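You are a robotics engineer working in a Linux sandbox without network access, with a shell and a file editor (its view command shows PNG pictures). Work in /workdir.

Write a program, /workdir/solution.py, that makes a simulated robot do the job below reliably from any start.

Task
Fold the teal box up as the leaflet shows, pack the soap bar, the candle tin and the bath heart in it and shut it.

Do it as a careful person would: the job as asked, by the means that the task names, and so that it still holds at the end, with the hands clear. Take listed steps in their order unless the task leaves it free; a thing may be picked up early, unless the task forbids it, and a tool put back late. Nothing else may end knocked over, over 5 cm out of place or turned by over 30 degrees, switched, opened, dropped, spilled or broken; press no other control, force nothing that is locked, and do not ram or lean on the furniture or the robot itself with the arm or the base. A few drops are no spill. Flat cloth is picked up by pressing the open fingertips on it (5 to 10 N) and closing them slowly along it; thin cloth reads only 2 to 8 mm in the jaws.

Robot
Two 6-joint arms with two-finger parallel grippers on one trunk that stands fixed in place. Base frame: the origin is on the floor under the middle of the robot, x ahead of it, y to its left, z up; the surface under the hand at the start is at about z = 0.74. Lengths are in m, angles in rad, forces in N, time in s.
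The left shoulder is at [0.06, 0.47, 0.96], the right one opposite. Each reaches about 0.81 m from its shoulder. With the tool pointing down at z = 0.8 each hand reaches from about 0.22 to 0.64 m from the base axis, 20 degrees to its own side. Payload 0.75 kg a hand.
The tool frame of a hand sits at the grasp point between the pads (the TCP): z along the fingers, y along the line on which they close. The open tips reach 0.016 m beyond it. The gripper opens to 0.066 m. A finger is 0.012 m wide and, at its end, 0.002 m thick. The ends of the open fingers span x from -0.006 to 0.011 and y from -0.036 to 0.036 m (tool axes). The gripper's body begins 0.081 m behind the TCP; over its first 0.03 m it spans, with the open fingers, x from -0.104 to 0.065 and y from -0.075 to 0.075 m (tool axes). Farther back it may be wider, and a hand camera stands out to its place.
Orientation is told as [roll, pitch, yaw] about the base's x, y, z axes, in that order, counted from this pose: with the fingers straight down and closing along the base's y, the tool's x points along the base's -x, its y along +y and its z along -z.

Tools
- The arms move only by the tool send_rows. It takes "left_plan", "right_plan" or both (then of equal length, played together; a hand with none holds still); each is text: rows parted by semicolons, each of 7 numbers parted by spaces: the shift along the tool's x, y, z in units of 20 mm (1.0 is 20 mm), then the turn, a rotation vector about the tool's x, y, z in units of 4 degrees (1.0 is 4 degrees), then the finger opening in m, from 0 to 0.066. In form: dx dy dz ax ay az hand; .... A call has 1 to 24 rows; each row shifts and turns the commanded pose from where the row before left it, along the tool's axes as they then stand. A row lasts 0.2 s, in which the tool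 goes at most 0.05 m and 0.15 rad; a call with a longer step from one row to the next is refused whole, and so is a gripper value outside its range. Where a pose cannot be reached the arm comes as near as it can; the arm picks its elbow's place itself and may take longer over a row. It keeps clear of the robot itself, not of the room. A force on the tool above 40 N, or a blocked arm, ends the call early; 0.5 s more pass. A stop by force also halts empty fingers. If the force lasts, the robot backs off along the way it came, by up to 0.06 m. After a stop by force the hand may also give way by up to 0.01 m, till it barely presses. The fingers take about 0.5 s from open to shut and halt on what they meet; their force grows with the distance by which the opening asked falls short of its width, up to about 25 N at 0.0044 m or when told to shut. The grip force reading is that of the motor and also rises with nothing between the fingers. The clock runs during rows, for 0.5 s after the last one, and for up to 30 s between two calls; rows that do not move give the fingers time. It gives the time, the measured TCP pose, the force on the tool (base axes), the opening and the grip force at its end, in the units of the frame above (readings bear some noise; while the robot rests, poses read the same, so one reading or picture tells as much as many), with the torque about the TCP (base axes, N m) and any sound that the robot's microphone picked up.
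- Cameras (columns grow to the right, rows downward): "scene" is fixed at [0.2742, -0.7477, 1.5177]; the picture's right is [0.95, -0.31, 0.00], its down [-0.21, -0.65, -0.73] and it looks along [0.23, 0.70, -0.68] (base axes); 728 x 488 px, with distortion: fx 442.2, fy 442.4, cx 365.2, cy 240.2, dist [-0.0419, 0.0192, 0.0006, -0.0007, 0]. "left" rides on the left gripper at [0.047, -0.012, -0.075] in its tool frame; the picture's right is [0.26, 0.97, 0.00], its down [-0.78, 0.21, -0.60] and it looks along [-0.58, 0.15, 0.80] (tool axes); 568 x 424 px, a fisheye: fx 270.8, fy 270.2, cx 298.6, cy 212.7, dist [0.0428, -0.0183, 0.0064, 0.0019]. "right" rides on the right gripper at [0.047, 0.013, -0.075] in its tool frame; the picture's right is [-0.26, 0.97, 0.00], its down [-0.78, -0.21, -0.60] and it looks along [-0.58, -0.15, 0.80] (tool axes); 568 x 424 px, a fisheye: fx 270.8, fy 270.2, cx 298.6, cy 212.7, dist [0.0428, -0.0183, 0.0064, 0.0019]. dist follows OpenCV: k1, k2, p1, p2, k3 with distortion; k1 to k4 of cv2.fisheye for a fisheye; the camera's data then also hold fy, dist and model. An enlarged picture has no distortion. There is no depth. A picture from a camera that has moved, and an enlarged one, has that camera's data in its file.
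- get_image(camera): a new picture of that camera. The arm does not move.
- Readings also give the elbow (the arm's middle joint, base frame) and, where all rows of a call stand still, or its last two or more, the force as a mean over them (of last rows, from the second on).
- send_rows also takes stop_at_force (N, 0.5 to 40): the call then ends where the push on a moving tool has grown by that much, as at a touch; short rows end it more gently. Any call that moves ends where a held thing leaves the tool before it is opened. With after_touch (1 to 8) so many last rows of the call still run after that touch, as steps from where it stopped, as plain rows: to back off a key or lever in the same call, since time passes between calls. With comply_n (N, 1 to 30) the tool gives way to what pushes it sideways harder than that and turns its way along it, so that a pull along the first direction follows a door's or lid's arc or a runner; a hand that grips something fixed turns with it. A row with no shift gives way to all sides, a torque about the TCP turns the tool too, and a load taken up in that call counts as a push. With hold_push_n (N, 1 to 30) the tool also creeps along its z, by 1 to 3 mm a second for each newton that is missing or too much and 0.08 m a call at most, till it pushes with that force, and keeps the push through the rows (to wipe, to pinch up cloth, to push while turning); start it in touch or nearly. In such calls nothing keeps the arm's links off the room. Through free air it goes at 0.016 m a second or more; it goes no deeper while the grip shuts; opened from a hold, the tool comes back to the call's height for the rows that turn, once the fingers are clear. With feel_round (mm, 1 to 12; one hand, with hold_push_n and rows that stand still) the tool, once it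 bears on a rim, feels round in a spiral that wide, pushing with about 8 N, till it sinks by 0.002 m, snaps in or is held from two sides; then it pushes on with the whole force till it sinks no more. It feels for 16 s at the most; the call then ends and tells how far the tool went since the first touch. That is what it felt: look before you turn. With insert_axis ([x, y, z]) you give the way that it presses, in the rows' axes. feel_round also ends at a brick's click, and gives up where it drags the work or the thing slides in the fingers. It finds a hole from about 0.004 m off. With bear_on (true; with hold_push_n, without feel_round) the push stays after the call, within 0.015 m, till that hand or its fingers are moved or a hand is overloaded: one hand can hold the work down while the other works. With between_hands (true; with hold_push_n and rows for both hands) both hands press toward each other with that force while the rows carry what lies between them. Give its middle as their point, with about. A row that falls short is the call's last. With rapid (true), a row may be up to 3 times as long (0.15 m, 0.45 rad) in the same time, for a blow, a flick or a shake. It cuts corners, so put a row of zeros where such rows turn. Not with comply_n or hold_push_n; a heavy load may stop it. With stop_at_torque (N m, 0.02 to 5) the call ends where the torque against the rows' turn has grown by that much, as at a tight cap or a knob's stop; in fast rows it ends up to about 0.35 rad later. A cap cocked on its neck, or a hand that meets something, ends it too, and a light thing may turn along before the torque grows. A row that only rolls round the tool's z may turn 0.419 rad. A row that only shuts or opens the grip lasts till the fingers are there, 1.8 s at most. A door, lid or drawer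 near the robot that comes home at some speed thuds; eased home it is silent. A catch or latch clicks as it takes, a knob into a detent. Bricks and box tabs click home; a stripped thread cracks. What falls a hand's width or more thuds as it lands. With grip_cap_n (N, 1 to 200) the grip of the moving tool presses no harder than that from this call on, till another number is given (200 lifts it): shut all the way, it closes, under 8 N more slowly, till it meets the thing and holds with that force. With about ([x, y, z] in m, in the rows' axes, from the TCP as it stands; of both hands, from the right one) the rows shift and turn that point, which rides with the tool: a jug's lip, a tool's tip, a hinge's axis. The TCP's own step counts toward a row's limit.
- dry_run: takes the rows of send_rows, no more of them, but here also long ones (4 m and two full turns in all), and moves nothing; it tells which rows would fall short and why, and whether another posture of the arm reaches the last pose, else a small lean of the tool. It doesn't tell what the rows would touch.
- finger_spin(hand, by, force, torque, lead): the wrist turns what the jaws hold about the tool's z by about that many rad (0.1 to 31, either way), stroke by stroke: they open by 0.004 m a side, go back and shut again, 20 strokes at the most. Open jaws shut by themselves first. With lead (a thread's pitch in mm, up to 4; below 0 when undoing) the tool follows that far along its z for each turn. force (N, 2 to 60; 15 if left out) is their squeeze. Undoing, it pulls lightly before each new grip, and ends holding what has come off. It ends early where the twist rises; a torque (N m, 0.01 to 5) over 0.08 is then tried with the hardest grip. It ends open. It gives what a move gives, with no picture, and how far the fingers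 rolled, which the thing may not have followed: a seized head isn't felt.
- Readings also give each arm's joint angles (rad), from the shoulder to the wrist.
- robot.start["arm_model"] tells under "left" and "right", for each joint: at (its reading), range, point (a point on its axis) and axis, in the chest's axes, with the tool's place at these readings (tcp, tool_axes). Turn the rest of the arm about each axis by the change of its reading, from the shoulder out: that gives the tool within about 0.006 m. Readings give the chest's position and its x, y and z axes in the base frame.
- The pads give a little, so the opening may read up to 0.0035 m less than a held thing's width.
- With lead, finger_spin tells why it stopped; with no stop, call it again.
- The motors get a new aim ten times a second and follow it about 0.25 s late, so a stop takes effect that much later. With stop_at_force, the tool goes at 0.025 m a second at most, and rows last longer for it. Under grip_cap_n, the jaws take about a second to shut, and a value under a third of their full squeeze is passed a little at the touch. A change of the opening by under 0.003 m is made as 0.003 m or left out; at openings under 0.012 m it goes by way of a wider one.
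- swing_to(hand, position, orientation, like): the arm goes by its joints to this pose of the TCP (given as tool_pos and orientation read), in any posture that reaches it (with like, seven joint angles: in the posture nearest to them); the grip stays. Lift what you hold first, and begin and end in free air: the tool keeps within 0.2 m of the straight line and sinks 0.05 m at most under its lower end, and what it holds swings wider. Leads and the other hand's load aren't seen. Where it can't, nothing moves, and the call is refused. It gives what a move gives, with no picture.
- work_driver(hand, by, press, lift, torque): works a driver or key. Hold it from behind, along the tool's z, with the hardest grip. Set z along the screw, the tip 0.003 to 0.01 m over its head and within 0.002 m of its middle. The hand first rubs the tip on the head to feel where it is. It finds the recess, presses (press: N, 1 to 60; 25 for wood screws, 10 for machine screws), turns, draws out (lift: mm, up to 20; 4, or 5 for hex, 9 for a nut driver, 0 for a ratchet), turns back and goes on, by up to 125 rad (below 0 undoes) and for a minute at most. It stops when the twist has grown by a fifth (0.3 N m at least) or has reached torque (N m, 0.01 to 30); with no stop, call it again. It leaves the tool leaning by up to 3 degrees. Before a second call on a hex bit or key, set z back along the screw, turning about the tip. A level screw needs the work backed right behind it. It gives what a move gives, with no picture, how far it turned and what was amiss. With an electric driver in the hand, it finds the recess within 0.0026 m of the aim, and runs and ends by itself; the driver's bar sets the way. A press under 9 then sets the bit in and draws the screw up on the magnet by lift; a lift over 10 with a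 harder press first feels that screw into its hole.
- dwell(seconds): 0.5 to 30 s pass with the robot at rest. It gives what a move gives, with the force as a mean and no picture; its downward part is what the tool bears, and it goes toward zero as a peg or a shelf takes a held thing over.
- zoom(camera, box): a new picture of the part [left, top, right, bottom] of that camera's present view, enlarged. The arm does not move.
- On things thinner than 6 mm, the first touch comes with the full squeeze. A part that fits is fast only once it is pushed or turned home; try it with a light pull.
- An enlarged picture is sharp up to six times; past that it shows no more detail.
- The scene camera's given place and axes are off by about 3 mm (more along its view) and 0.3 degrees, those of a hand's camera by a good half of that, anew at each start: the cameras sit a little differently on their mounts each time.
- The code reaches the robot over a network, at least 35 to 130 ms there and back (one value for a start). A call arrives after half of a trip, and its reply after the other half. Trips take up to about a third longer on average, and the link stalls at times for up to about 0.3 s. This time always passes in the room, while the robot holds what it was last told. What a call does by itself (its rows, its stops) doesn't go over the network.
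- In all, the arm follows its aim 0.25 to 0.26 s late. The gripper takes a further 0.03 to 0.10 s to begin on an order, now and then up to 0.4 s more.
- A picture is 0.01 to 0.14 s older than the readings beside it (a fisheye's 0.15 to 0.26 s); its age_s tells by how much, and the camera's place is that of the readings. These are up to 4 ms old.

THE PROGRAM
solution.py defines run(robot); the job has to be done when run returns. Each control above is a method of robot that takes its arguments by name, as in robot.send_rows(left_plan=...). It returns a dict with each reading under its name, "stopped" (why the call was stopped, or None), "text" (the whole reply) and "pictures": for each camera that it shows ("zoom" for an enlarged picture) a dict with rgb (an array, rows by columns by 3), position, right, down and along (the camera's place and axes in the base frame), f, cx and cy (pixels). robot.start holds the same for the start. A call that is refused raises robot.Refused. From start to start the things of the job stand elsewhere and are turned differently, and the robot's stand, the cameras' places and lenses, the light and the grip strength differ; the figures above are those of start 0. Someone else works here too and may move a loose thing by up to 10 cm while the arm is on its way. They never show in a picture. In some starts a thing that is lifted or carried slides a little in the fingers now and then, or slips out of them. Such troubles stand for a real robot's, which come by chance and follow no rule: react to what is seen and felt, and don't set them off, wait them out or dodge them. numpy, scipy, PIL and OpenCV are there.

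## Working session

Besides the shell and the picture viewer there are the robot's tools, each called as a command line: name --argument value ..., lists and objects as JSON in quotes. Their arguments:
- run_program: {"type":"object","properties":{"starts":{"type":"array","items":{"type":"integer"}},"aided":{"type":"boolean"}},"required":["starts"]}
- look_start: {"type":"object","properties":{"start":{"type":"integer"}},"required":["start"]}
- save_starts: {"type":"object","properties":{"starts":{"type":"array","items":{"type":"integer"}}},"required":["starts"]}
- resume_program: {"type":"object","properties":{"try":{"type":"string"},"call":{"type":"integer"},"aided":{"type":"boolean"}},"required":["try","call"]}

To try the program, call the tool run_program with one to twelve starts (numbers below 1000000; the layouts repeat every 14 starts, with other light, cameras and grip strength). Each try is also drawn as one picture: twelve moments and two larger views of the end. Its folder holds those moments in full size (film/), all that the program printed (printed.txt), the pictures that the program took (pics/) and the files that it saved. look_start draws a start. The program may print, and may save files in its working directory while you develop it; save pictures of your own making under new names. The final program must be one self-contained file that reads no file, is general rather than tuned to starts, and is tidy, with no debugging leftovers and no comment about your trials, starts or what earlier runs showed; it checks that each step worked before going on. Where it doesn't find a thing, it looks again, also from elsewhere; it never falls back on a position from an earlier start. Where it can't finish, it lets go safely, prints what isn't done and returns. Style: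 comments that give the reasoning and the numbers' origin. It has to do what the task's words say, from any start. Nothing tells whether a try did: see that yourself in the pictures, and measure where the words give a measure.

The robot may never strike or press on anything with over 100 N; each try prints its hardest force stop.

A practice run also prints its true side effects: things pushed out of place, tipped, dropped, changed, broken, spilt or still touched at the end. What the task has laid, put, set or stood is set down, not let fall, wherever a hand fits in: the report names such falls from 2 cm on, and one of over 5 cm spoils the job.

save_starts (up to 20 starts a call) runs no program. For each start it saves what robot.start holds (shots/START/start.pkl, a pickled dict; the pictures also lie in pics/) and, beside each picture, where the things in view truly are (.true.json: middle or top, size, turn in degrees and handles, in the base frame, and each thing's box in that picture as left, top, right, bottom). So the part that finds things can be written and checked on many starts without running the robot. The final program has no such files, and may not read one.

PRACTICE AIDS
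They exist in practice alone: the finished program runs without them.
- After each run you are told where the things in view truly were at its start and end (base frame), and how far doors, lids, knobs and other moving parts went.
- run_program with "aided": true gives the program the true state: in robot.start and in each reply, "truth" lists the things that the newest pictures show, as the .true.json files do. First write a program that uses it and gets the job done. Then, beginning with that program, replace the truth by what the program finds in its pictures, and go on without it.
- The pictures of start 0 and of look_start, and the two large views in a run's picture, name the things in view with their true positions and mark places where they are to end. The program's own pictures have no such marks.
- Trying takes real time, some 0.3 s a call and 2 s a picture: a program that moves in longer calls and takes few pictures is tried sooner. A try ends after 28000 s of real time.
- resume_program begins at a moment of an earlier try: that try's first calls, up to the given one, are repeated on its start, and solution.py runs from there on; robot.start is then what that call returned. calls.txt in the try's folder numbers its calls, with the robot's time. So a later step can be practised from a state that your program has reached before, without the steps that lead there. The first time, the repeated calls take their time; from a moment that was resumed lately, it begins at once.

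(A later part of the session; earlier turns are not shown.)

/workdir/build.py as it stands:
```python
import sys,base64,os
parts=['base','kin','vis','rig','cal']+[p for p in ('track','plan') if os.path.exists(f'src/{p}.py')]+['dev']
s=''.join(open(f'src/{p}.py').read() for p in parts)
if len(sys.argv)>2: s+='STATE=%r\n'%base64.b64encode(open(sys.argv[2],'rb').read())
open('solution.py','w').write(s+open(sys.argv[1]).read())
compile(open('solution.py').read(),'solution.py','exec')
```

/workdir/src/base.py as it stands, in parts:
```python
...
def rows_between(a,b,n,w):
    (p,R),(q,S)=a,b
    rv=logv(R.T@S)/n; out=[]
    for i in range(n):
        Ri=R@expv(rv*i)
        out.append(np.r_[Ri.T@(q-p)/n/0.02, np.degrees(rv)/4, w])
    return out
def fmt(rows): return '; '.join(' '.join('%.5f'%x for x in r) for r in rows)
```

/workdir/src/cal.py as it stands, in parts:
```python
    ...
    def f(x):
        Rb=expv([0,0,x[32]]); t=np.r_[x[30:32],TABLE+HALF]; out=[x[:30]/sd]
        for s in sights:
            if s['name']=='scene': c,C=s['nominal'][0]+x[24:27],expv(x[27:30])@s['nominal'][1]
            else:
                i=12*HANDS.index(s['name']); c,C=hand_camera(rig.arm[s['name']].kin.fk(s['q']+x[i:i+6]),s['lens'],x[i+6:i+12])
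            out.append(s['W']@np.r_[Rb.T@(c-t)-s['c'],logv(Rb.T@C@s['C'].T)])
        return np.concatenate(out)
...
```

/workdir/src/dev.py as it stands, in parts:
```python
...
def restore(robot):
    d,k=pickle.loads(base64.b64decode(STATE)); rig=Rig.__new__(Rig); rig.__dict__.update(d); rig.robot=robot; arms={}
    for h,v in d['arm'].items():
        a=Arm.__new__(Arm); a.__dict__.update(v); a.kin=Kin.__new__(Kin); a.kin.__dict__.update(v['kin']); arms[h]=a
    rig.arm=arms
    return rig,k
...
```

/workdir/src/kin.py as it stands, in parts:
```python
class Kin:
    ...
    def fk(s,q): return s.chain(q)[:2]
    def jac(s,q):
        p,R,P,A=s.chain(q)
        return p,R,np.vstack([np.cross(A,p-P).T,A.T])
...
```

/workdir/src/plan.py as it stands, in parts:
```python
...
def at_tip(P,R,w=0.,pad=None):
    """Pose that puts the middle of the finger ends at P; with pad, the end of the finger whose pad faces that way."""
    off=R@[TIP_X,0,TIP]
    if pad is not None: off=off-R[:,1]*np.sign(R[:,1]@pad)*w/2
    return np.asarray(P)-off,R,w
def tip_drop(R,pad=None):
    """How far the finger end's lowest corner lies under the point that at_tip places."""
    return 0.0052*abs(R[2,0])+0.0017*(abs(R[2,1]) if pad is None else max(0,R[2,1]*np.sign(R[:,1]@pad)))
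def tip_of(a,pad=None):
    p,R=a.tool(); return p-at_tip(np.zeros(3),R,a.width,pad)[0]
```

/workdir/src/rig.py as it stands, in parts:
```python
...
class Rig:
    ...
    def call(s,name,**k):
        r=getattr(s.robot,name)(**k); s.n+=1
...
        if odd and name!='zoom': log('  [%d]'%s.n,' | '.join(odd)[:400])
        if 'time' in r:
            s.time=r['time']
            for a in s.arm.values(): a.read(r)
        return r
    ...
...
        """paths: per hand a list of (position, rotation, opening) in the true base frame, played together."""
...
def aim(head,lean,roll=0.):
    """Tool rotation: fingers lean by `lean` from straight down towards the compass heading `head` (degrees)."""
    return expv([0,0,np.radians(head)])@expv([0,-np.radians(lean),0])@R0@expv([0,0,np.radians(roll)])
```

```bash
cd /workdir; d=$(ls -d runs/* | tail -1); cat $d/log.txt
```

```text
down in [-79.3  36.9   4. ] out [-145.2   37.     1.5] [-3.4 -5.  10.3] w 65.9 sq 0.0 box [0.37, -0.002, 0.741] y178 t0  61.0
squeeze in [-81.   36.3   3.9] out [-140.4   36.7    2.2] [ 0.6 -0.3 12.1] w 59.4 sq 9.0 box [0.372, -0.001, 0.741] y178 t0  60.0
ang 15 in [-86.9  36.    4.3] out [-124.3   36.    14.8] [1.8 2.4 2.6] w 38.9 sq 0.0 box [0.376, -0.001, 0.741] y178 t0  38.0
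later in [-86.9  36.    4.3] out [-124.3   36.    14.8] [2.  2.7 2.8] w 38.9 sq 0.1 box [0.376, -0.001, 0.741] y178 t0  38.0
open in [-77.2  39.6   8.2] out [-140.9   39.2   25.1] [-0.4 -0.7 -1.2] w 65.9 sq 0.0 box [0.369, -0.002, 0.741] y178 t0  41.0
down in [-78.1  37.8   4. ] out [-142.    37.8    0.8] [-14.4 -12.7  16.8] w 64.0 sq 0.0 box [0.369, -0.002, 0.741] y178 t0  63.0
squeeze in [-82.8  35.5   3.8] out [-140.6   35.5    1.5] [-0.4 -1.1 16.1] w 57.8 sq 11.9 box [0.373, 0.0, 0.741] y178 t0  62.0
ang 15 in [-90.7  35.5   4. ] out [-129.1   35.8   15.1] [3.1 2.  6.4] w 40.0 sq 0.1 box [0.372, 0.0, 0.741] y178 t0  38.0
later in [-90.7  35.5   4. ] out [-129.1   35.8   15.1] [3.2 2.4 5.4] w 40.0 sq 0.1 box [0.372, 0.0, 0.741] y178 t0  38.0
open in [-76.4  44.1   5.2] out [-139.9   44.2   21.6] [-0.6 -0.5 -2. ] w 65.6 sq 0.1 box [0.358, -0.001, 0.742] y178 t0  41.0
down in [-82.3  37.9   3.9] out [-147.5   38.2    1.1] [-9.  -9.1 15.7] w 65.3 sq 0.1 box [0.361, 0.001, 0.741] y178 t0  61.0
squeeze in [-86.8  35.9   3.9] out [-143.5   36.3    2. ] [ 0.8  1.1 15.4] w 56.7 sq 12.4 box [0.364, 0.002, 0.741] y179 t0  60.0
ang 35 in [-88.8  36.3   4.9] out [-122.2   36.4   29.1] [3.1 2.5 3.1] w 41.3 sq 0.0 box [0.364, 0.002, 0.741] y179 t0  25.0
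later in [-88.7  36.3   4.9] out [-122.1   36.5   29.1] [2.1 2.3 4.3] w 41.3 sq 0.1 box [0.364, 0.002, 0.741] y179 t0  25.0
open in [-77.1  41.2   7. ] out [-131.3   40.8   44.6] [ 0.1 -0.5 -1.5] w 65.9 sq 0.1 box [0.355, 0.0, 0.741] y179 t0  27.0
checkpoint a call 69
```

```bash
cd /workdir; cat > exp/e6.py <<'EOF'
def run(robot):
    rig,k=restore(robot); box=k['box']; D=[]
    rng=np.random.default_rng(0)
    for h,s in (('right',-1),('left',1)):
        a=rig.arm[h]
        for P,Rr in (([0.44,s*0.30+(0.04 if s>0 else -0.12),0.74],aim(-s*10,8,30)),([0.40,s*0.08,0.743],aim(-s*80,12,0))):
            if h=='left' and P[1]>0.2: P=[0.42,0.30,0.74]
            P=np.array(P)+[0,0,tip_drop(Rr)]
            rig.move(**{h:[at_tip(P+[0,0,0.05],Rr),at_tip(P+[0,0,0.006],Rr)]}); rig.move(**{h:[at_tip(P,Rr)]},learn=False)
            q0=a.q.copy(); J=a.kin.jac(q0+a.off)[2]; K=np.array([43,265,227,10.4,37,10.4])
            for i in range(14):
                F=np.r_[rng.normal(size=2)*2.5,-rng.uniform(8,24),rng.normal(size=2)*0.0,rng.normal()*0.03]
                qc=q0+a.bias+J.T@F/K; new=a.kin.fk(qc)
                r=rig.call('send_rows',**{h+'_plan':fmt(rows_between(a.cmd,new,3,0)+[np.zeros(7)]*3)}); a.cmd=new
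                D.append((h,qc,a.q.copy(),a.kin.jac(a.q)[2],np.r_[r[h+'_mean force'],r[h+'_ft_torque']],F,tip_of(a)))
            rig.move(**{h:[at_tip(P+[0,0,0.08],Rr)]},learn=False)
        rig.move(**{h:[([0.35,s*0.25,0.9],aim(-s*40,5))]})
    pickle.dump(D,open('D.pkl','wb'))
EOF
python3 build.py exp/e6.py runs/006_start4/cp_cal.pkl
```

```text
(no output)
```

resume_program --try "006_start4" --call 23

```text
start 4: the program ran to its end; ended at 156 s after 70 calls; force stops 0; side effects: none; picture: runs/013_start4/film.png
truly, at the start (base frame, m): teal box middle [0.368, -0.004, 0.741], turned 178.0 degrees; soap bar middle [0.3, 0.245, 0.752], turned 112.0 degrees; teal box inside top [0.368, -0.006, 0.743], turned 178.0 degrees; candle tin middle [0.528, -0.404, 0.753], turned 135.0 degrees; bath heart middle [0.546, 0.358, 0.751], turned 119.0 degrees; teal box back wall middle [0.364, -0.121, 0.741], turned to -0.0 degrees (shut 90.0, open 0.0); teal box right back ear middle [0.252, -0.117, 0.741], turned to 0.0 degrees (shut 90.0, open 0.0); teal box right side middle [0.256, 0.0, 0.741], turned to 0.0 degrees (shut 90.0, open 0.0); teal box left back ear middle [0.476, -0.124, 0.741], turned to 0.0 degrees (shut 90.0, open 0.0); teal box lid middle [0.361, -0.233, 0.741], turned to 0.0 degrees (shut 90.0, open 0.0); teal box left side middle [0.48, -0.008, 0.741], turned to 0.0 degrees (shut 90.0, open 0.0); teal box right lid wing middle [0.259, -0.233, 0.741], turned to 0.0 degrees (shut 90.0, open 0.0); teal box inner wall middle [0.374, 0.171, 0.741], turned to 0.0 degrees (shut 90.0, open 0.0); teal box wall top middle [0.373, 0.142, 0.741], turned to -0.0 degrees (shut 90.0, open 0.0); teal box right front ear middle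 [0.26, 0.117, 0.741], turned to -0.0 degrees (shut 90.0, open 0.0); teal box front wall middle [0.372, 0.113, 0.741], turned to -0.0 degrees (shut 90.0, open 0.0)
truly, at the end (base frame, m): teal box middle [0.353, -0.009, 0.742], turned 179.0 degrees; soap bar middle [0.3, 0.247, 0.752], turned 110.0 degrees; teal box inside top [0.353, -0.01, 0.743], turned 179.0 degrees; candle tin middle [0.528, -0.404, 0.753], turned 135.0 degrees; bath heart middle [0.546, 0.358, 0.751], turned 119.0 degrees; teal box lid middle [0.349, -0.238, 0.741], turned to 0.0 degrees (shut 90.0, open 0.0); teal box inner wall middle [0.356, 0.166, 0.742], turned to 0.0 degrees (shut 90.0, open 0.0); teal box lid flap middle [0.348, -0.345, 0.742], turned to 0.0 degrees (shut 90.0, open 0.0); teal box left lid wing middle [0.451, -0.243, 0.742], turned to 0.0 degrees (shut 90.0, open 0.0); teal box right lid wing middle [0.247, -0.239, 0.742], turned to 0.0 degrees (shut 90.0, open 0.0); teal box wall top middle [0.356, 0.138, 0.742], turned to 0.0 degrees (shut 90.0, open 0.0); teal box back wall middle [0.351, -0.126, 0.742], turned to -0.0 degrees (shut 90.0, open 0.0); teal box front wall middle [0.355, 0.109, 0.741], turned to 0.0 degrees (shut 90.0, open 0.0); teal box left back ear middle [0.463, -0.127, 0.742], turned to 0.0 degrees (shut 90.0, open 0.0); teal box right back ear middle [0.239, -0.123, 0.742], turned to 0.0 degrees (shut 90.0, open 0.0); teal box right front ear middle [0.243, 0.111, 0.742], turned to 0.1 degrees (shut 90.0, open 0.0)
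truly, parts that move: teal box back wall turns from 90 (shut) to 0 (open) degrees: -0 at the start, -0 to -0 on the way, -0 at the end; teal box right back ear turns from 90 (shut) to 0 (open) degrees: 0 at the start, 0 to 0 on the way, 0 at the end; teal box right side turns from 90 (shut) to 0 (open) degrees: 0 at the start, 0 to 0 on the way, 0 at the end; teal box left back ear turns from 90 (shut) to 0 (open) degrees: 0 at the start, 0 to 0 on the way, 0 at the end; teal box lid turns from 90 (shut) to 0 (open) degrees: 0 at the start, 0 to 0.1 on the way, 0 at the end; teal box left side turns from 90 (shut) to 0 (open) degrees: 0 at the start, 0 to 0 on the way, 0 at the end; teal box right lid wing turns from 90 (shut) to 0 (open) degrees: 0 at the start, 0 to 0 on the way, 0 at the end; teal box inner wall turns from 90 (shut) to 0 (open) degrees: 0 at the start, 0 to 0 on the way, 0 at the end
```

```bash
cd /workdir; d=$(ls -d runs/* | tail -1); cat $d/log.txt; cat > an4.py <<EOF
import pickle,numpy as np
np.set_printoptions(precision=2,suppress=True,linewidth=200)
D=pickle.load(open('$d/D.pkl','rb'))
for g in range(4):
    E=D[g*14:g*14+14]; lag=np.array([e[1]-e[2] for e in E]); tau=np.array([-e[3].T@e[4] for e in E])
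    o=[]
    for j in range(6):
        A=np.c_[lag[:,j],np.ones(14)]; x=np.linalg.lstsq(A,tau[:,j],rcond=None)[0]; o.append('%.0f(%.2f,r%.2f,s%.2f)'%(x[0],x[1],(A@x-tau[:,j]).std(),tau[:,j].std()))
    print(E[0][0],*o)
    print('  Fz want/got',[(round(e[5][2]),round(e[4][2])) for e in E[:8]],'tipz',np.array([e[6][2] for e in E[:8]])*1000-740)
EOF
python3 an4.py
```

```text
right 87(0.11,r0.25,s1.43) 220(0.72,r0.55,s1.74) 279(-0.46,r0.66,s2.38) 35(1.40,r0.23,s0.45) 77(0.17,r0.23,s1.15) 3(-0.06,r0.07,s0.07)
  Fz want/got [(-9, 10), (-17, 14), (-20, 13), (-8, 10), (-24, 26), (-10, 12), (-23, 17), (-14, 15)] tipz [0.34 0.25 0.38 0.39 0.08 0.39 0.27 0.27]
right 74(-0.06,r0.36,s1.74) 237(0.44,r0.66,s2.67) 234(0.22,r0.83,s2.07) 41(0.02,r0.14,s0.56) 73(0.41,r0.19,s0.78) -2(-0.03,r0.07,s0.07)
  Fz want/got [(-19, 17), (-8, 7), (-22, 19), (-12, 13), (-18, 13), (-23, 19), (-23, 21), (-10, 10)] tipz [3.89 4.18 3.87 3.96 3.96 3.87 3.86 3.79]
left 90(0.29,r0.31,s3.12) 179(1.88,r0.46,s1.33) 253(-0.71,r0.90,s2.21) 45(0.74,r0.17,s0.95) 77(0.07,r0.27,s1.17) -16(0.14,r0.11,s0.13)
  Fz want/got [(-14, 12), (-19, 13), (-10, 15), (-17, 12), (-24, 18), (-13, 15), (-23, 19), (-9, 7)] tipz [1.36 1.35 1.41 1.41 1.42 1.29 1.42 1.66]
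left 72(0.06,r0.32,s1.94) 258(0.38,r0.43,s2.05) 236(-1.52,r0.73,s1.86) 45(-0.01,r0.19,s0.58) 72(0.42,r0.18,s0.82) -5(-0.03,r0.06,s0.06)
  Fz want/got [(-22, 17), (-21, 19), (-15, 10), (-21, 17), (-16, 13), (-13, 10), (-16, 14), (-19, 17)] tipz [4.44 4.35 4.48 4.4  4.58 4.26 4.66 4.43]cat: runs/013_start4/log.txt: No such file or directory
```

```bash
cd /workdir; ls; ls src exp runs; wc -l src/*.py; cat src/base.py src/kin.py src/rig.py
```

```text
an1.py
an2.py
an3.py
an4.py
build.py
cal.pkl
exp
fing.py
flatfit.py
hinges.py
lay.py
ortho.py
pics
runs
sheet.py
shots
solution.py
src
start0
exp:
e1.py
e2.py
e3.py
e3b.py
e4.py
e5.py
e6.py

runs:
002_start8
003_start8
004_start4
005_start4
005_start7
006_start4
007_start4
008_start4
009_start4
010_start4
011_start4
012_start4
013_start4

src:
base.py
cal.py
dev.py
kin.py
plan.py
rig.py
vis.py
   17 src/base.py
   58 src/cal.py
   50 src/dev.py
   32 src/kin.py
   16 src/plan.py
  100 src/rig.py
   72 src/vis.py
  345 total
import numpy as np, pickle, cv2
from scipy.spatial.transform import Rotation as Rot
R0=np.diag([-1.,1.,-1.])
def rpy2R(o): return Rot.from_euler('xyz',o).as_matrix()@R0
def R2rpy(R): return Rot.from_matrix(R@R0).as_euler('xyz')
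def expv(v): return Rot.from_rotvec(np.asarray(v,float)).as_matrix()
def logv(R): return Rot.from_matrix(R).as_rotvec()
def unit(v): v=np.asarray(v,float); return v/np.linalg.norm(v)
def pose_of(r,h): return np.array(r[h+'_tool_pos'],float), rpy2R(r[h+'_orientation'])
def rows_between(a,b,n,w):
    (p,R),(q,S)=a,b
    rv=logv(R.T@S)/n; out=[]
    for i in range(n):
        Ri=R@expv(rv*i)
        out.append(np.r_[Ri.T@(q-p)/n/0.02, np.degrees(rv)/4, w])
    return out
def fmt(rows): return '; '.join(' '.join('%.5f'%x for x in r) for r in rows)
class Kin:
    """Kinematics of one arm from robot.start['arm_model'] (the dummy third joint is left out)."""
    USED=[0,1,3,4,5,6]
    def __init__(s,start,h):
        m=start['arm_model'][h]; A=np.array(start['chest axes']).T; c=np.array(start['chest position'])
        s.q0=np.array(m['at'])[s.USED]; s.range=np.array(m['range'])[s.USED]
        s.pt=np.array(m['point'])[s.USED]@A.T+c
        ax=np.array(m['axis'])[s.USED]@A.T; s.ax=ax/np.linalg.norm(ax,axis=1)[:,None]
        s.p0=A@np.array(m['tcp'])+c
        U,_,V=np.linalg.svd(A@np.array(m['tool_axes']).T); s.R0=U@V
        s.K=[np.array([[0,-a[2],a[1]],[a[2],0,-a[0]],[-a[1],a[0],0]]) for a in s.ax]
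        s.K2=[k@k for k in s.K]
    def chain(s,q):
        R=np.eye(3); t=np.zeros(3); P=[]; A=[]
        for i in range(6):
            P.append(R@s.pt[i]+t); A.append(R@s.ax[i])
            d=q[i]-s.q0[i]; E=np.eye(3)+np.sin(d)*s.K[i]+(1-np.cos(d))*s.K2[i]
            t=t+R@(s.pt[i]-E@s.pt[i]); R=R@E
        return R@s.p0+t,R@s.R0,np.array(P),np.array(A)
    def fk(s,q): return s.chain(q)[:2]
    def jac(s,q):
        p,R,P,A=s.chain(q)
        return p,R,np.vstack([np.cross(A,p-P).T,A.T])
    def ik(s,pose,q,it=30):
        q=np.array(q,float)
        for _ in range(it):
            p,R,J=s.jac(q); e=np.r_[pose[0]-p,0.2*logv(pose[1]@R.T)]; J[3:]*=0.2
            if np.linalg.norm(e)<2e-5: break
            d=np.linalg.solve(J.T@J+1e-5*np.eye(6),J.T@e)
            q=np.clip(q+d*min(1,0.4/np.abs(d).max()),s.range[:,0],s.range[:,1])
        return q,np.linalg.norm(e)
def joints_of(r,h): return np.array(r[h+'_joint angles'])[Kin.USED]
HANDS=('left','right')
FRICTION=np.radians([0.30,0.55,0.50,0.20,0.15,0.30])
def blend(a,b,f): return a[0]+f*(b[0]-a[0]),a[1]@expv(f*logv(a[1].T@b[1]))
class Arm:
    def __init__(s,start,h):
        s.name=h; s.kin=Kin(start,h); s.off=np.zeros(6); s.mount=np.zeros(6)
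        s.cmd=pose_of(start,h); s.q=s.kin.q0.copy(); s.qc=s.q.copy(); s.bias=np.zeros(6); s.dir=np.zeros(6)
        s.grip=0.066; s.read(start); s.aim=s.q.copy()
    def read(s,r):
        s.pose=pose_of(r,s.name); s.q=s.kin.ik(s.pose,joints_of(r,s.name),4)[0]
        s.width=r[s.name+'_gripper_width']; s.force=np.array(r[s.name+'_contact_force']); s.squeeze=r[s.name+'_gripper_force']
    def tool(s): return s.kin.fk(s.q+s.off)
    def target(s): return s.kin.fk(s.aim+s.off)
    def lens(s,pic):
        """The camera's nominal place on the tool."""
        c,C=cam_of(pic); p,R=s.pose
        return R.T@(c-p),R.T@C
def hand_camera(tool,lens,mount):
    p,R=tool; return p+R@(lens[0]+mount[:3]),R@expv(mount[3:])@lens[1]
class Rig:
    def __init__(s,robot):
        s.robot=robot; s.arm={h:Arm(robot.start,h) for h in HANDS}; s.scene=np.zeros(6); s.n=0; s.time=0
    def call(s,name,**k):
        r=getattr(s.robot,name)(**k); s.n+=1
        odd=[l for l in r['text'].split('\n') if not l.startswith(('time:','left_','right_','chest','left joints allow','right joints allow','taken'))]
        if odd and name!='zoom': log('  [%d]'%s.n,' | '.join(odd)[:400])
        if 'time' in r:
            s.time=r['time']
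            for a in s.arm.values(): a.read(r)
        return r
    def picture(s,cam,box=None):
        r=s.call('get_image',camera=cam) if box is None else s.call('zoom',camera=cam,box=[int(v) for v in box])
        pic=dict(r['pictures'][cam if box is None else 'zoom']); pic['name']=cam; s.truth=r.get('truth')
        if cam!='scene': a=s.arm[cam]; pic['q']=a.q.copy(); pic['lens']=a.lens(pic); pic['width']=a.width
        pic['cam']=s.camera(pic)
        return pic
    def camera(s,pic):
        if pic['name']=='scene':
            c,C=cam_of(pic); return c+s.scene[:3],expv(s.scene[3:])@C
        a=s.arm[pic['name']]; return hand_camera(a.kin.fk(pic['q']+a.off),pic['lens'],a.mount)
    def move(s,speed=0.1,turn=0.55,learn=True,rest=0,fresh=(),cap=None,**paths):
        """paths: per hand a list of (position, rotation, opening) in the true base frame, played together."""
        legs=max(len(p) for p in paths.values())
        way={}
        for h,p in paths.items():
            a=s.arm[h]
            if h in fresh: a.aim=a.q.copy()
            w=[a.target()+(a.grip,)]
            for x in list(p)+[p[-1]]*(legs-len(p)): w.append((np.asarray(x[0],float),x[1],x[2] if len(x)>2 and x[2] is not None else w[-1][2]))
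            way[h]=w
        steps={h:[] for h in way}
        for i in range(legs):
            n=max(int(np.ceil(max(np.linalg.norm(w[i+1][0]-w[i][0])/(speed*0.2),np.linalg.norm(logv(w[i][1].T@w[i+1][1]))/(turn*0.2),1e-6))) for w in way.values())
            for h,w in way.items():
                steps[h]+=[blend(w[i],w[i+1],(k+1)/n)+(w[i][2]+(w[i+1][2]-w[i][2])*(k+1)/n,) for k in range(n)]
        rows={}; track={}
        for h,st in steps.items():
            a=s.arm[h]; q=a.aim; cmd=a.cmd; d=a.dir.copy(); at=a.q.copy(); out=[]
            for p,R,w in st+[st[-1]]*rest:
                qt,e=a.kin.ik((p,R),q+a.off); q=qt-a.off
                if e>0.004: raise RuntimeError('%s hand cannot reach %s (%.3f)'%(h,np.round(p,3),e))
                moving=np.abs(q-at)>0.0006
                d=np.where(moving,np.sign(q-at),d); at=np.where(moving,q,at)
                qc=q+a.bias+FRICTION*d; new=a.kin.fk(qc)
                out.append((new,w,q,qc,d))
            track[h]=out
        # a change of direction makes the command jump across the dead band; split rows that grow too long
        seq=[]; last={h:s.arm[h].cmd for h in track}
        for i in range(len(next(iter(track.values())))):
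            n=max(int(np.ceil(max(np.linalg.norm(t[i][0][0]-last[h][0])/0.048,np.linalg.norm(logv(last[h][1].T@t[i][0][1]))/0.145,1e-6))) for h,t in track.items())
            for k in range(n): seq.append({h:(blend(last[h],t[i][0],(k+1)/n),)+t[i][1:] for h,t in track.items()})
            last={h:t[i][0] for h,t in track.items()}
        size=int(np.ceil(len(seq)/np.ceil(len(seq)/24)))
        for i in range(0,len(seq),size):
            part=seq[i:i+size]; plans={}; q0={h:s.arm[h].q.copy() for h in track}
            for h in track:
                a=s.arm[h]; rows=[]
                for x in part:
                    rows+=rows_between(a.cmd,x[h][0],1,float(np.clip(x[h][1],0,0.066))); a.cmd,a.grip,a.aim,a.qc,a.dir=x[h]
                plans[h+'_plan']=fmt(rows)
            r=s.call('send_rows',**plans,**({'grip_cap_n':cap} if cap else {}))
            if r['stopped'] or 'out of reach' in r['text']:
                print('STOPPED',s.n,r['stopped'])
                for h in track:
                    a=s.arm[h]; a.cmd=a.pose; a.aim=a.q.copy(); a.qc=a.q.copy(); a.dir=np.zeros(6)
                return r
        for h in track:
            a=s.arm[h]
            if learn is True or (learn and h in learn):
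                moved=np.abs(a.q-q0[h])>0.002
                a.bias=np.clip(a.bias+np.where(moved,0.6,0.4)*(a.aim-a.q),-0.03,0.03)
        return r
    def settle(s,tol=0.001,tries=4,**goals):
        for _ in range(tries):
            off={h:g for h,g in goals.items() if np.linalg.norm(s.arm[h].tool()[0]-g[0])>tol}
            if not off: break
            s.move(**{h:[g] for h,g in off.items()})
def aim(head,lean,roll=0.):
    """Tool rotation: fingers lean by `lean` from straight down towards the compass heading `head` (degrees)."""
    return expv([0,0,np.radians(head)])@expv([0,-np.radians(lean),0])@R0@expv([0,0,np.radians(roll)])
```

```bash
cd /workdir; cat src/vis.py src/plan.py src/dev.py build.py sheet.py
```

```text
def cam_of(pic): return np.array(pic['position'],float), np.array([pic['right'],pic['down'],pic['along']],float).T
def to_pixels(pic,X):
    """Points in the camera's axes -> pixels."""
    z=X[:,2]; d=pic.get('dist'); model=pic.get('model')
    if model=='fisheye':
        r=np.hypot(X[:,0],X[:,1])+1e-12; t=np.arctan2(r,z); t2=np.minimum(t,1.6)**2
        k=t*(1+t2*(d[0]+t2*(d[1]+t2*(d[2]+t2*d[3]))))/r; x,y=X[:,0]*k,X[:,1]*k
    else:
        z=np.maximum(z,1e-3); x,y=X[:,0]/z,X[:,1]/z
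        if model=='radial':
            r2=np.minimum(x*x+y*y,2.); k=1+r2*(d[0]+r2*(d[1]+r2*d[4]))
            x,y=x*k+2*d[2]*x*y+d[3]*(r2+2*x*x),y*k+d[2]*(r2+2*y*y)+2*d[3]*x*y
    return np.c_[x*pic['f']+pic['cx'],y*pic.get('fy',pic['f'])+pic['cy']]
def project(pic,P,cam=None):
    c,R=cam or cam_of(pic)
    return to_pixels(pic,(np.atleast_2d(P)-c)@R)
def to_rays(pic,px):
    px=np.atleast_2d(np.asarray(px,float))
    K=np.array([[pic['f'],0,pic['cx']],[0,pic.get('fy',pic['f']),pic['cy']],[0,0,1]])
    if pic.get('model')=='fisheye':
        m=(px-K[:2,2])/np.diag(K)[:2]; r=np.linalg.norm(m,axis=1)+1e-12; t=r.copy(); d=pic['dist']
        for _ in range(8): t=r/(1+t**2*(d[0]+t**2*(d[1]+t**2*(d[2]+t**2*d[3]))))
        return np.c_[m*(np.sin(t)/r)[:,None],np.cos(t)]
    m=cv2.undistortPoints(px[:,None],K,np.array(pic.get('dist',np.zeros(5)),float))[:,0]
    X=np.c_[m,np.ones(len(m))]
    return X/np.linalg.norm(X,axis=1)[:,None]
def on_plane(pic,px,z,cam=None):
    c,R=cam or cam_of(pic); d=to_rays(pic,px)@R.T
    return c+d*((z-c[2])/d[:,2])[:,None]

TABLE=0.74; HALF=0.0015
def _mirror(p): return [(-u,v) for u,v in p[::-1]]
def _sym(p): return p+_mirror(p)
PANELS={'floor':(None,None,None,_sym([(86.5,-91.5),(86.5,91.5)]))}
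def _add(name,parent,at,out,poly): PANELS[name]=(parent,np.r_[at,0]/1000,np.cross(np.r_[out,0],[0,0,1.]),poly)
_add('front','floor',(0,-91.5),(0,-1),_sym([(87.5,-142.6),(87.5,-91.5)]))
_add('top','front',(0,-142.6),(0,-1),_sym([(83.5,-149.3),(83.5,-142.6)]))
_add('inner','top',(0,-149.3),(0,-1),_sym([(29.5,-197.3),(32,-200.3),(62,-200.3),(64.8,-197.3),(80.2,-197.3),(83.3,-149.3)]))
_add('back','floor',(0,91.5),(0,1),_sym([(86.3,91.5),(86.3,142.6)]))
_add('lid','back',(0,142.6),(0,1),_sym([(81.9,142.6),(81.9,315.6)]))
_add('flap','lid',(0,315.6),(0,1),_sym([(76.5,315.6),(64.8,357.6)]))
for _s,_n in ((1,'R'),(-1,'L')):
    _m=(lambda p:p) if _s>0 else _mirror
    _add('side'+_n,'floor',(86.5*_s,0),(_s,0),_m([(86.5,-88.3),(136.8,-88.3),(136.8,88.3),(86.5,88.3)]))
    _add('fear'+_n,'side'+_n,(112*_s,-88.3),(0,-1),_m([(89.7,-146.8),(124.9,-146.8),(134.8,-127.3),(134.8,-88.3),(89.7,-88.3)]))
    _add('bear'+_n,'side'+_n,(112*_s,88.3),(0,1),_m([(89.7,88.3),(134.8,88.3),(134.8,126),(124.9,146),(89.7,146)]))
    _add('wing'+_n,'lid',(81.9*_s,229),(_s,0),_m([(81.9,148.3),(90.3,150.6),(98.8,156.3),(107.3,165.7),(115.8,179),(124.2,195.4),(124.2,291.2),(81.9,308)]))
POLY={n:np.c_[np.array(p[3],float)/1000,np.zeros(len(p[3]))] for n,p in PANELS.items()}
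def box_frames(x,y,yaw,ang,z=TABLE+HALF):
    F={'floor':(np.array([x,y,z]),expv([0,0,yaw]))}
    for n,(par,at,ax,_) in PANELS.items():
        if par:
            t,R=F[par]; E=expv(ax*ang.get(n,0.)); F[n]=(t+R@(at-E@at),R@E)
    return F
def outline_samples(step=0.005):
    S=[]
    for n,P in POLY.items():
        for a,b in zip(P,np.roll(P,-1,0)):
            L=np.linalg.norm(b-a)
            if L<0.008: continue
            k=max(1,int(L/step)); t=(b-a)/L
            for f in (np.arange(k)+0.5)/k: S.append((n,a+(b-a)*f,np.array([t[1],-t[0],0])))
    return np.array([s[0] for s in S]),np.array([s[1] for s in S]),np.array([s[2] for s in S])
def sample(img,px):
    sh=px.shape[:-1]; p=px.reshape(-1,1,2).astype(np.float32)
    n=len(p); w=int(np.ceil(n/1000)); q=np.zeros((w*1000,1,2),np.float32); q[:n]=p
    o=cv2.remap(img,q.reshape(w,1000,2),None,cv2.INTER_LINEAR,borderValue=np.nan)
    return o.reshape((w*1000,)+img.shape[2:])[:n].reshape(sh+img.shape[2:])
def colour_maps(pic):
    f=cv2.GaussianBlur(pic['rgb'].astype(np.float32),(0,0),0.7)
    diff=0.5*(f[...,1]+f[...,2])-f[...,0]; lum=f.mean(-1)
    return diff,lum
UP=np.array([0,0,1.]); TIP=0.016; TIP_X=0.0035
def axes(z,n,flip=None):
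    """Tool rotation with the fingers along z, closing along +-n; the big camera block (-x) goes on top or to `flip`."""
    z=unit(z); y=unit(n-z*(n@z)); x=np.cross(y,z)
    if (x@(UP if flip is None else flip))>0: x,y=-x,-y
    return np.c_[x,y,z]
def at_tip(P,R,w=0.,pad=None):
    """Pose that puts the middle of the finger ends at P; with pad, the end of the finger whose pad faces that way."""
    off=R@[TIP_X,0,TIP]
    if pad is not None: off=off-R[:,1]*np.sign(R[:,1]@pad)*w/2
    return np.asarray(P)-off,R,w
def tip_drop(R,pad=None):
    """How far the finger end's lowest corner lies under the point that at_tip places."""
    return 0.0052*abs(R[2,0])+0.0017*(abs(R[2,1]) if pad is None else max(0,R[2,1]*np.sign(R[:,1]@pad)))
def tip_of(a,pad=None):
    p,R=a.tool(); return p-at_tip(np.zeros(3),R,a.width,pad)[0]
import base64, sys, io
np.set_printoptions(precision=1,suppress=True,linewidth=220)
NAMES={'teal box':'floor','teal box lid':'lid','teal box inner wall':'inner','teal box back wall':'back','teal box front wall':'front','teal box wall top':'top','teal box right side':'sideR','teal box left side':'sideL','teal box right lid wing':'wingR','teal box left lid wing':'wingL','teal box right front ear':'fearR','teal box left front ear':'fearL','teal box right back ear':'bearR','teal box left back ear':'bearL','teal box lid flap':'flap'}
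LOG=[]
def log(*a):
    LOG.append(' '.join(str(x) for x in a))
    with open('log.txt','w') as f: f.write('\n'.join(LOG)+'\n')
def angles_of(T): return {NAMES[t['name']]:t['now'] for t in T or [] if 'now' in t and t['name'] in NAMES}
def truth_line(T):
    b=[t for t in T or [] if t['name']=='teal box']
    return (('box %s y%.0f t%s '%(b[0]['centre'],b[0]['yaw'],b[0]['tilt'])) if b else '')+' '.join('%s %.0f'%kv for kv in sorted(angles_of(T).items()) if abs(kv[1])>0.5)
def save_pic(pic,name): cv2.imwrite(name+'.jpg',pic['rgb'][...,::-1],[1,92])
def zoom_at(rig,P,half=0.08,cam='scene',ref=None):
    ref=ref or rig.ref
    a=project(ref,P,rig.camera(ref))[0]; d=np.linalg.norm(np.asarray(P)-rig.camera(ref)[0]); r=max(half*ref['f']/d,41)
    a=np.clip(a,[r*1.5,r],[728-r*1.5,488-r])
    return rig.picture('scene',[a[0]-r*1.5,a[1]-r,a[0]+r*1.5,a[1]+r])
def checkpoint(name,rig,**k):
    rb=rig.robot; rig.robot=None
    d=dict(rig.__dict__); d['arm']={h:dict(a.__dict__,kin=dict(a.kin.__dict__)) for h,a in rig.arm.items()}
    d['ref']={k:v for k,v in rig.ref.items() if k!='rgb'}
    pickle.dump((d,k),open('cp_%s.pkl'%name,'wb')); rig.robot=rb; log('checkpoint',name,'call',rig.n)
def restore(robot):
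    d,k=pickle.loads(base64.b64decode(STATE)); rig=Rig.__new__(Rig); rig.__dict__.update(d); rig.robot=robot; arms={}
    for h,v in d['arm'].items():
        a=Arm.__new__(Arm); a.__dict__.update(v); a.kin=Kin.__new__(Kin); a.kin.__dict__.update(v['kin']); arms[h]=a
    rig.arm=arms
    return rig,k
def truth_box(T):
    T={t['name']:t for t in T}; b=T['teal box']
    return np.r_[b['centre'][:2],np.radians(b['yaw'])]
def calibrate_dev(rig):
    box=truth_box(rig.robot.start['truth']); sights=[]
    rig.ref=rig.picture('scene')
    for k in ('scene','left','right'):
        s=locate_camera(rig.picture(k),box,6 if k!='scene' else 0)
        if s: sights.append(s)
    box,res=adjust(rig,sights,box)
    m=box[:2]+expv([0,0,box[2]])[:2,1]*0.05
    for i,(dx,dy,z,head,lean,roll) in enumerate([(-.04,.15,.9,40,10,0),(-.04,.15,.84,80,30,-50),(0,.13,.83,30,30,50),(-.06,.16,.84,60,5,-70),(-.02,.14,.82,70,20,70),(-.03,.14,.86,50,25,0)]):
        rig.move(speed=0.15,rest=1,**{h:[([m[0]+dx,m[1]+s*dy,z],aim(-s*head,lean,s*roll))] for h,s in zip(HANDS,(1,-1))})
        for h in HANDS:
            s=locate_camera(rig.picture(h),box,3 if i<2 else 0)
            if s: sights.append(s)
        box,res=adjust(rig,sights,box)
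    log('box',box[:2]*1000,np.degrees(box[2]),'res',res,[s['n'] for s in sights])
    for h,a in rig.arm.items(): log(h,'off',np.degrees(a.off),'mount',a.mount[:3]*1000,np.degrees(a.mount[3:]),'bias',np.degrees(a.bias))
    return box
def hand_zoom(rig,h,P=None,half=0.05):
    return rig.picture(h)
import sys,base64,os
parts=['base','kin','vis','rig','cal']+[p for p in ('track','plan') if os.path.exists(f'src/{p}.py')]+['dev']
s=''.join(open(f'src/{p}.py').read() for p in parts)
if len(sys.argv)>2: s+='STATE=%r\n'%base64.b64encode(open(sys.argv[2],'rb').read())
open('solution.py','w').write(s+open(sys.argv[1]).read())
compile(open('solution.py').read(),'solution.py','exec')
import sys,glob,cv2,numpy as np
d=sys.argv[1] if sys.argv[1]!='-' else sorted(glob.glob('runs/*'))[-1]
fs=sum([sorted(glob.glob(d+'/'+p)) for p in sys.argv[4:]],[]); c=int(sys.argv[2]); w=int(sys.argv[3]); h=int(w*0.67)
W=np.zeros((h*((len(fs)+c-1)//c),w*c,3),np.uint8)
for i,f in enumerate(fs):
    im=cv2.imread(f); k=min(w/im.shape[1],h/im.shape[0]); im=cv2.resize(im,None,fx=k,fy=k,interpolation=cv2.INTER_AREA)[:h,:w]
    im=(255*(im/255.)**0.7).astype(np.uint8)
    cv2.putText(im,f.split('/')[-1][:-4],(3,16),0,0.55,(0,0,255),2); W[i//c*h:i//c*h+im.shape[0],i%c*w:i%c*w+im.shape[1]]=im
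cv2.imwrite('pics/s.png',W)
```

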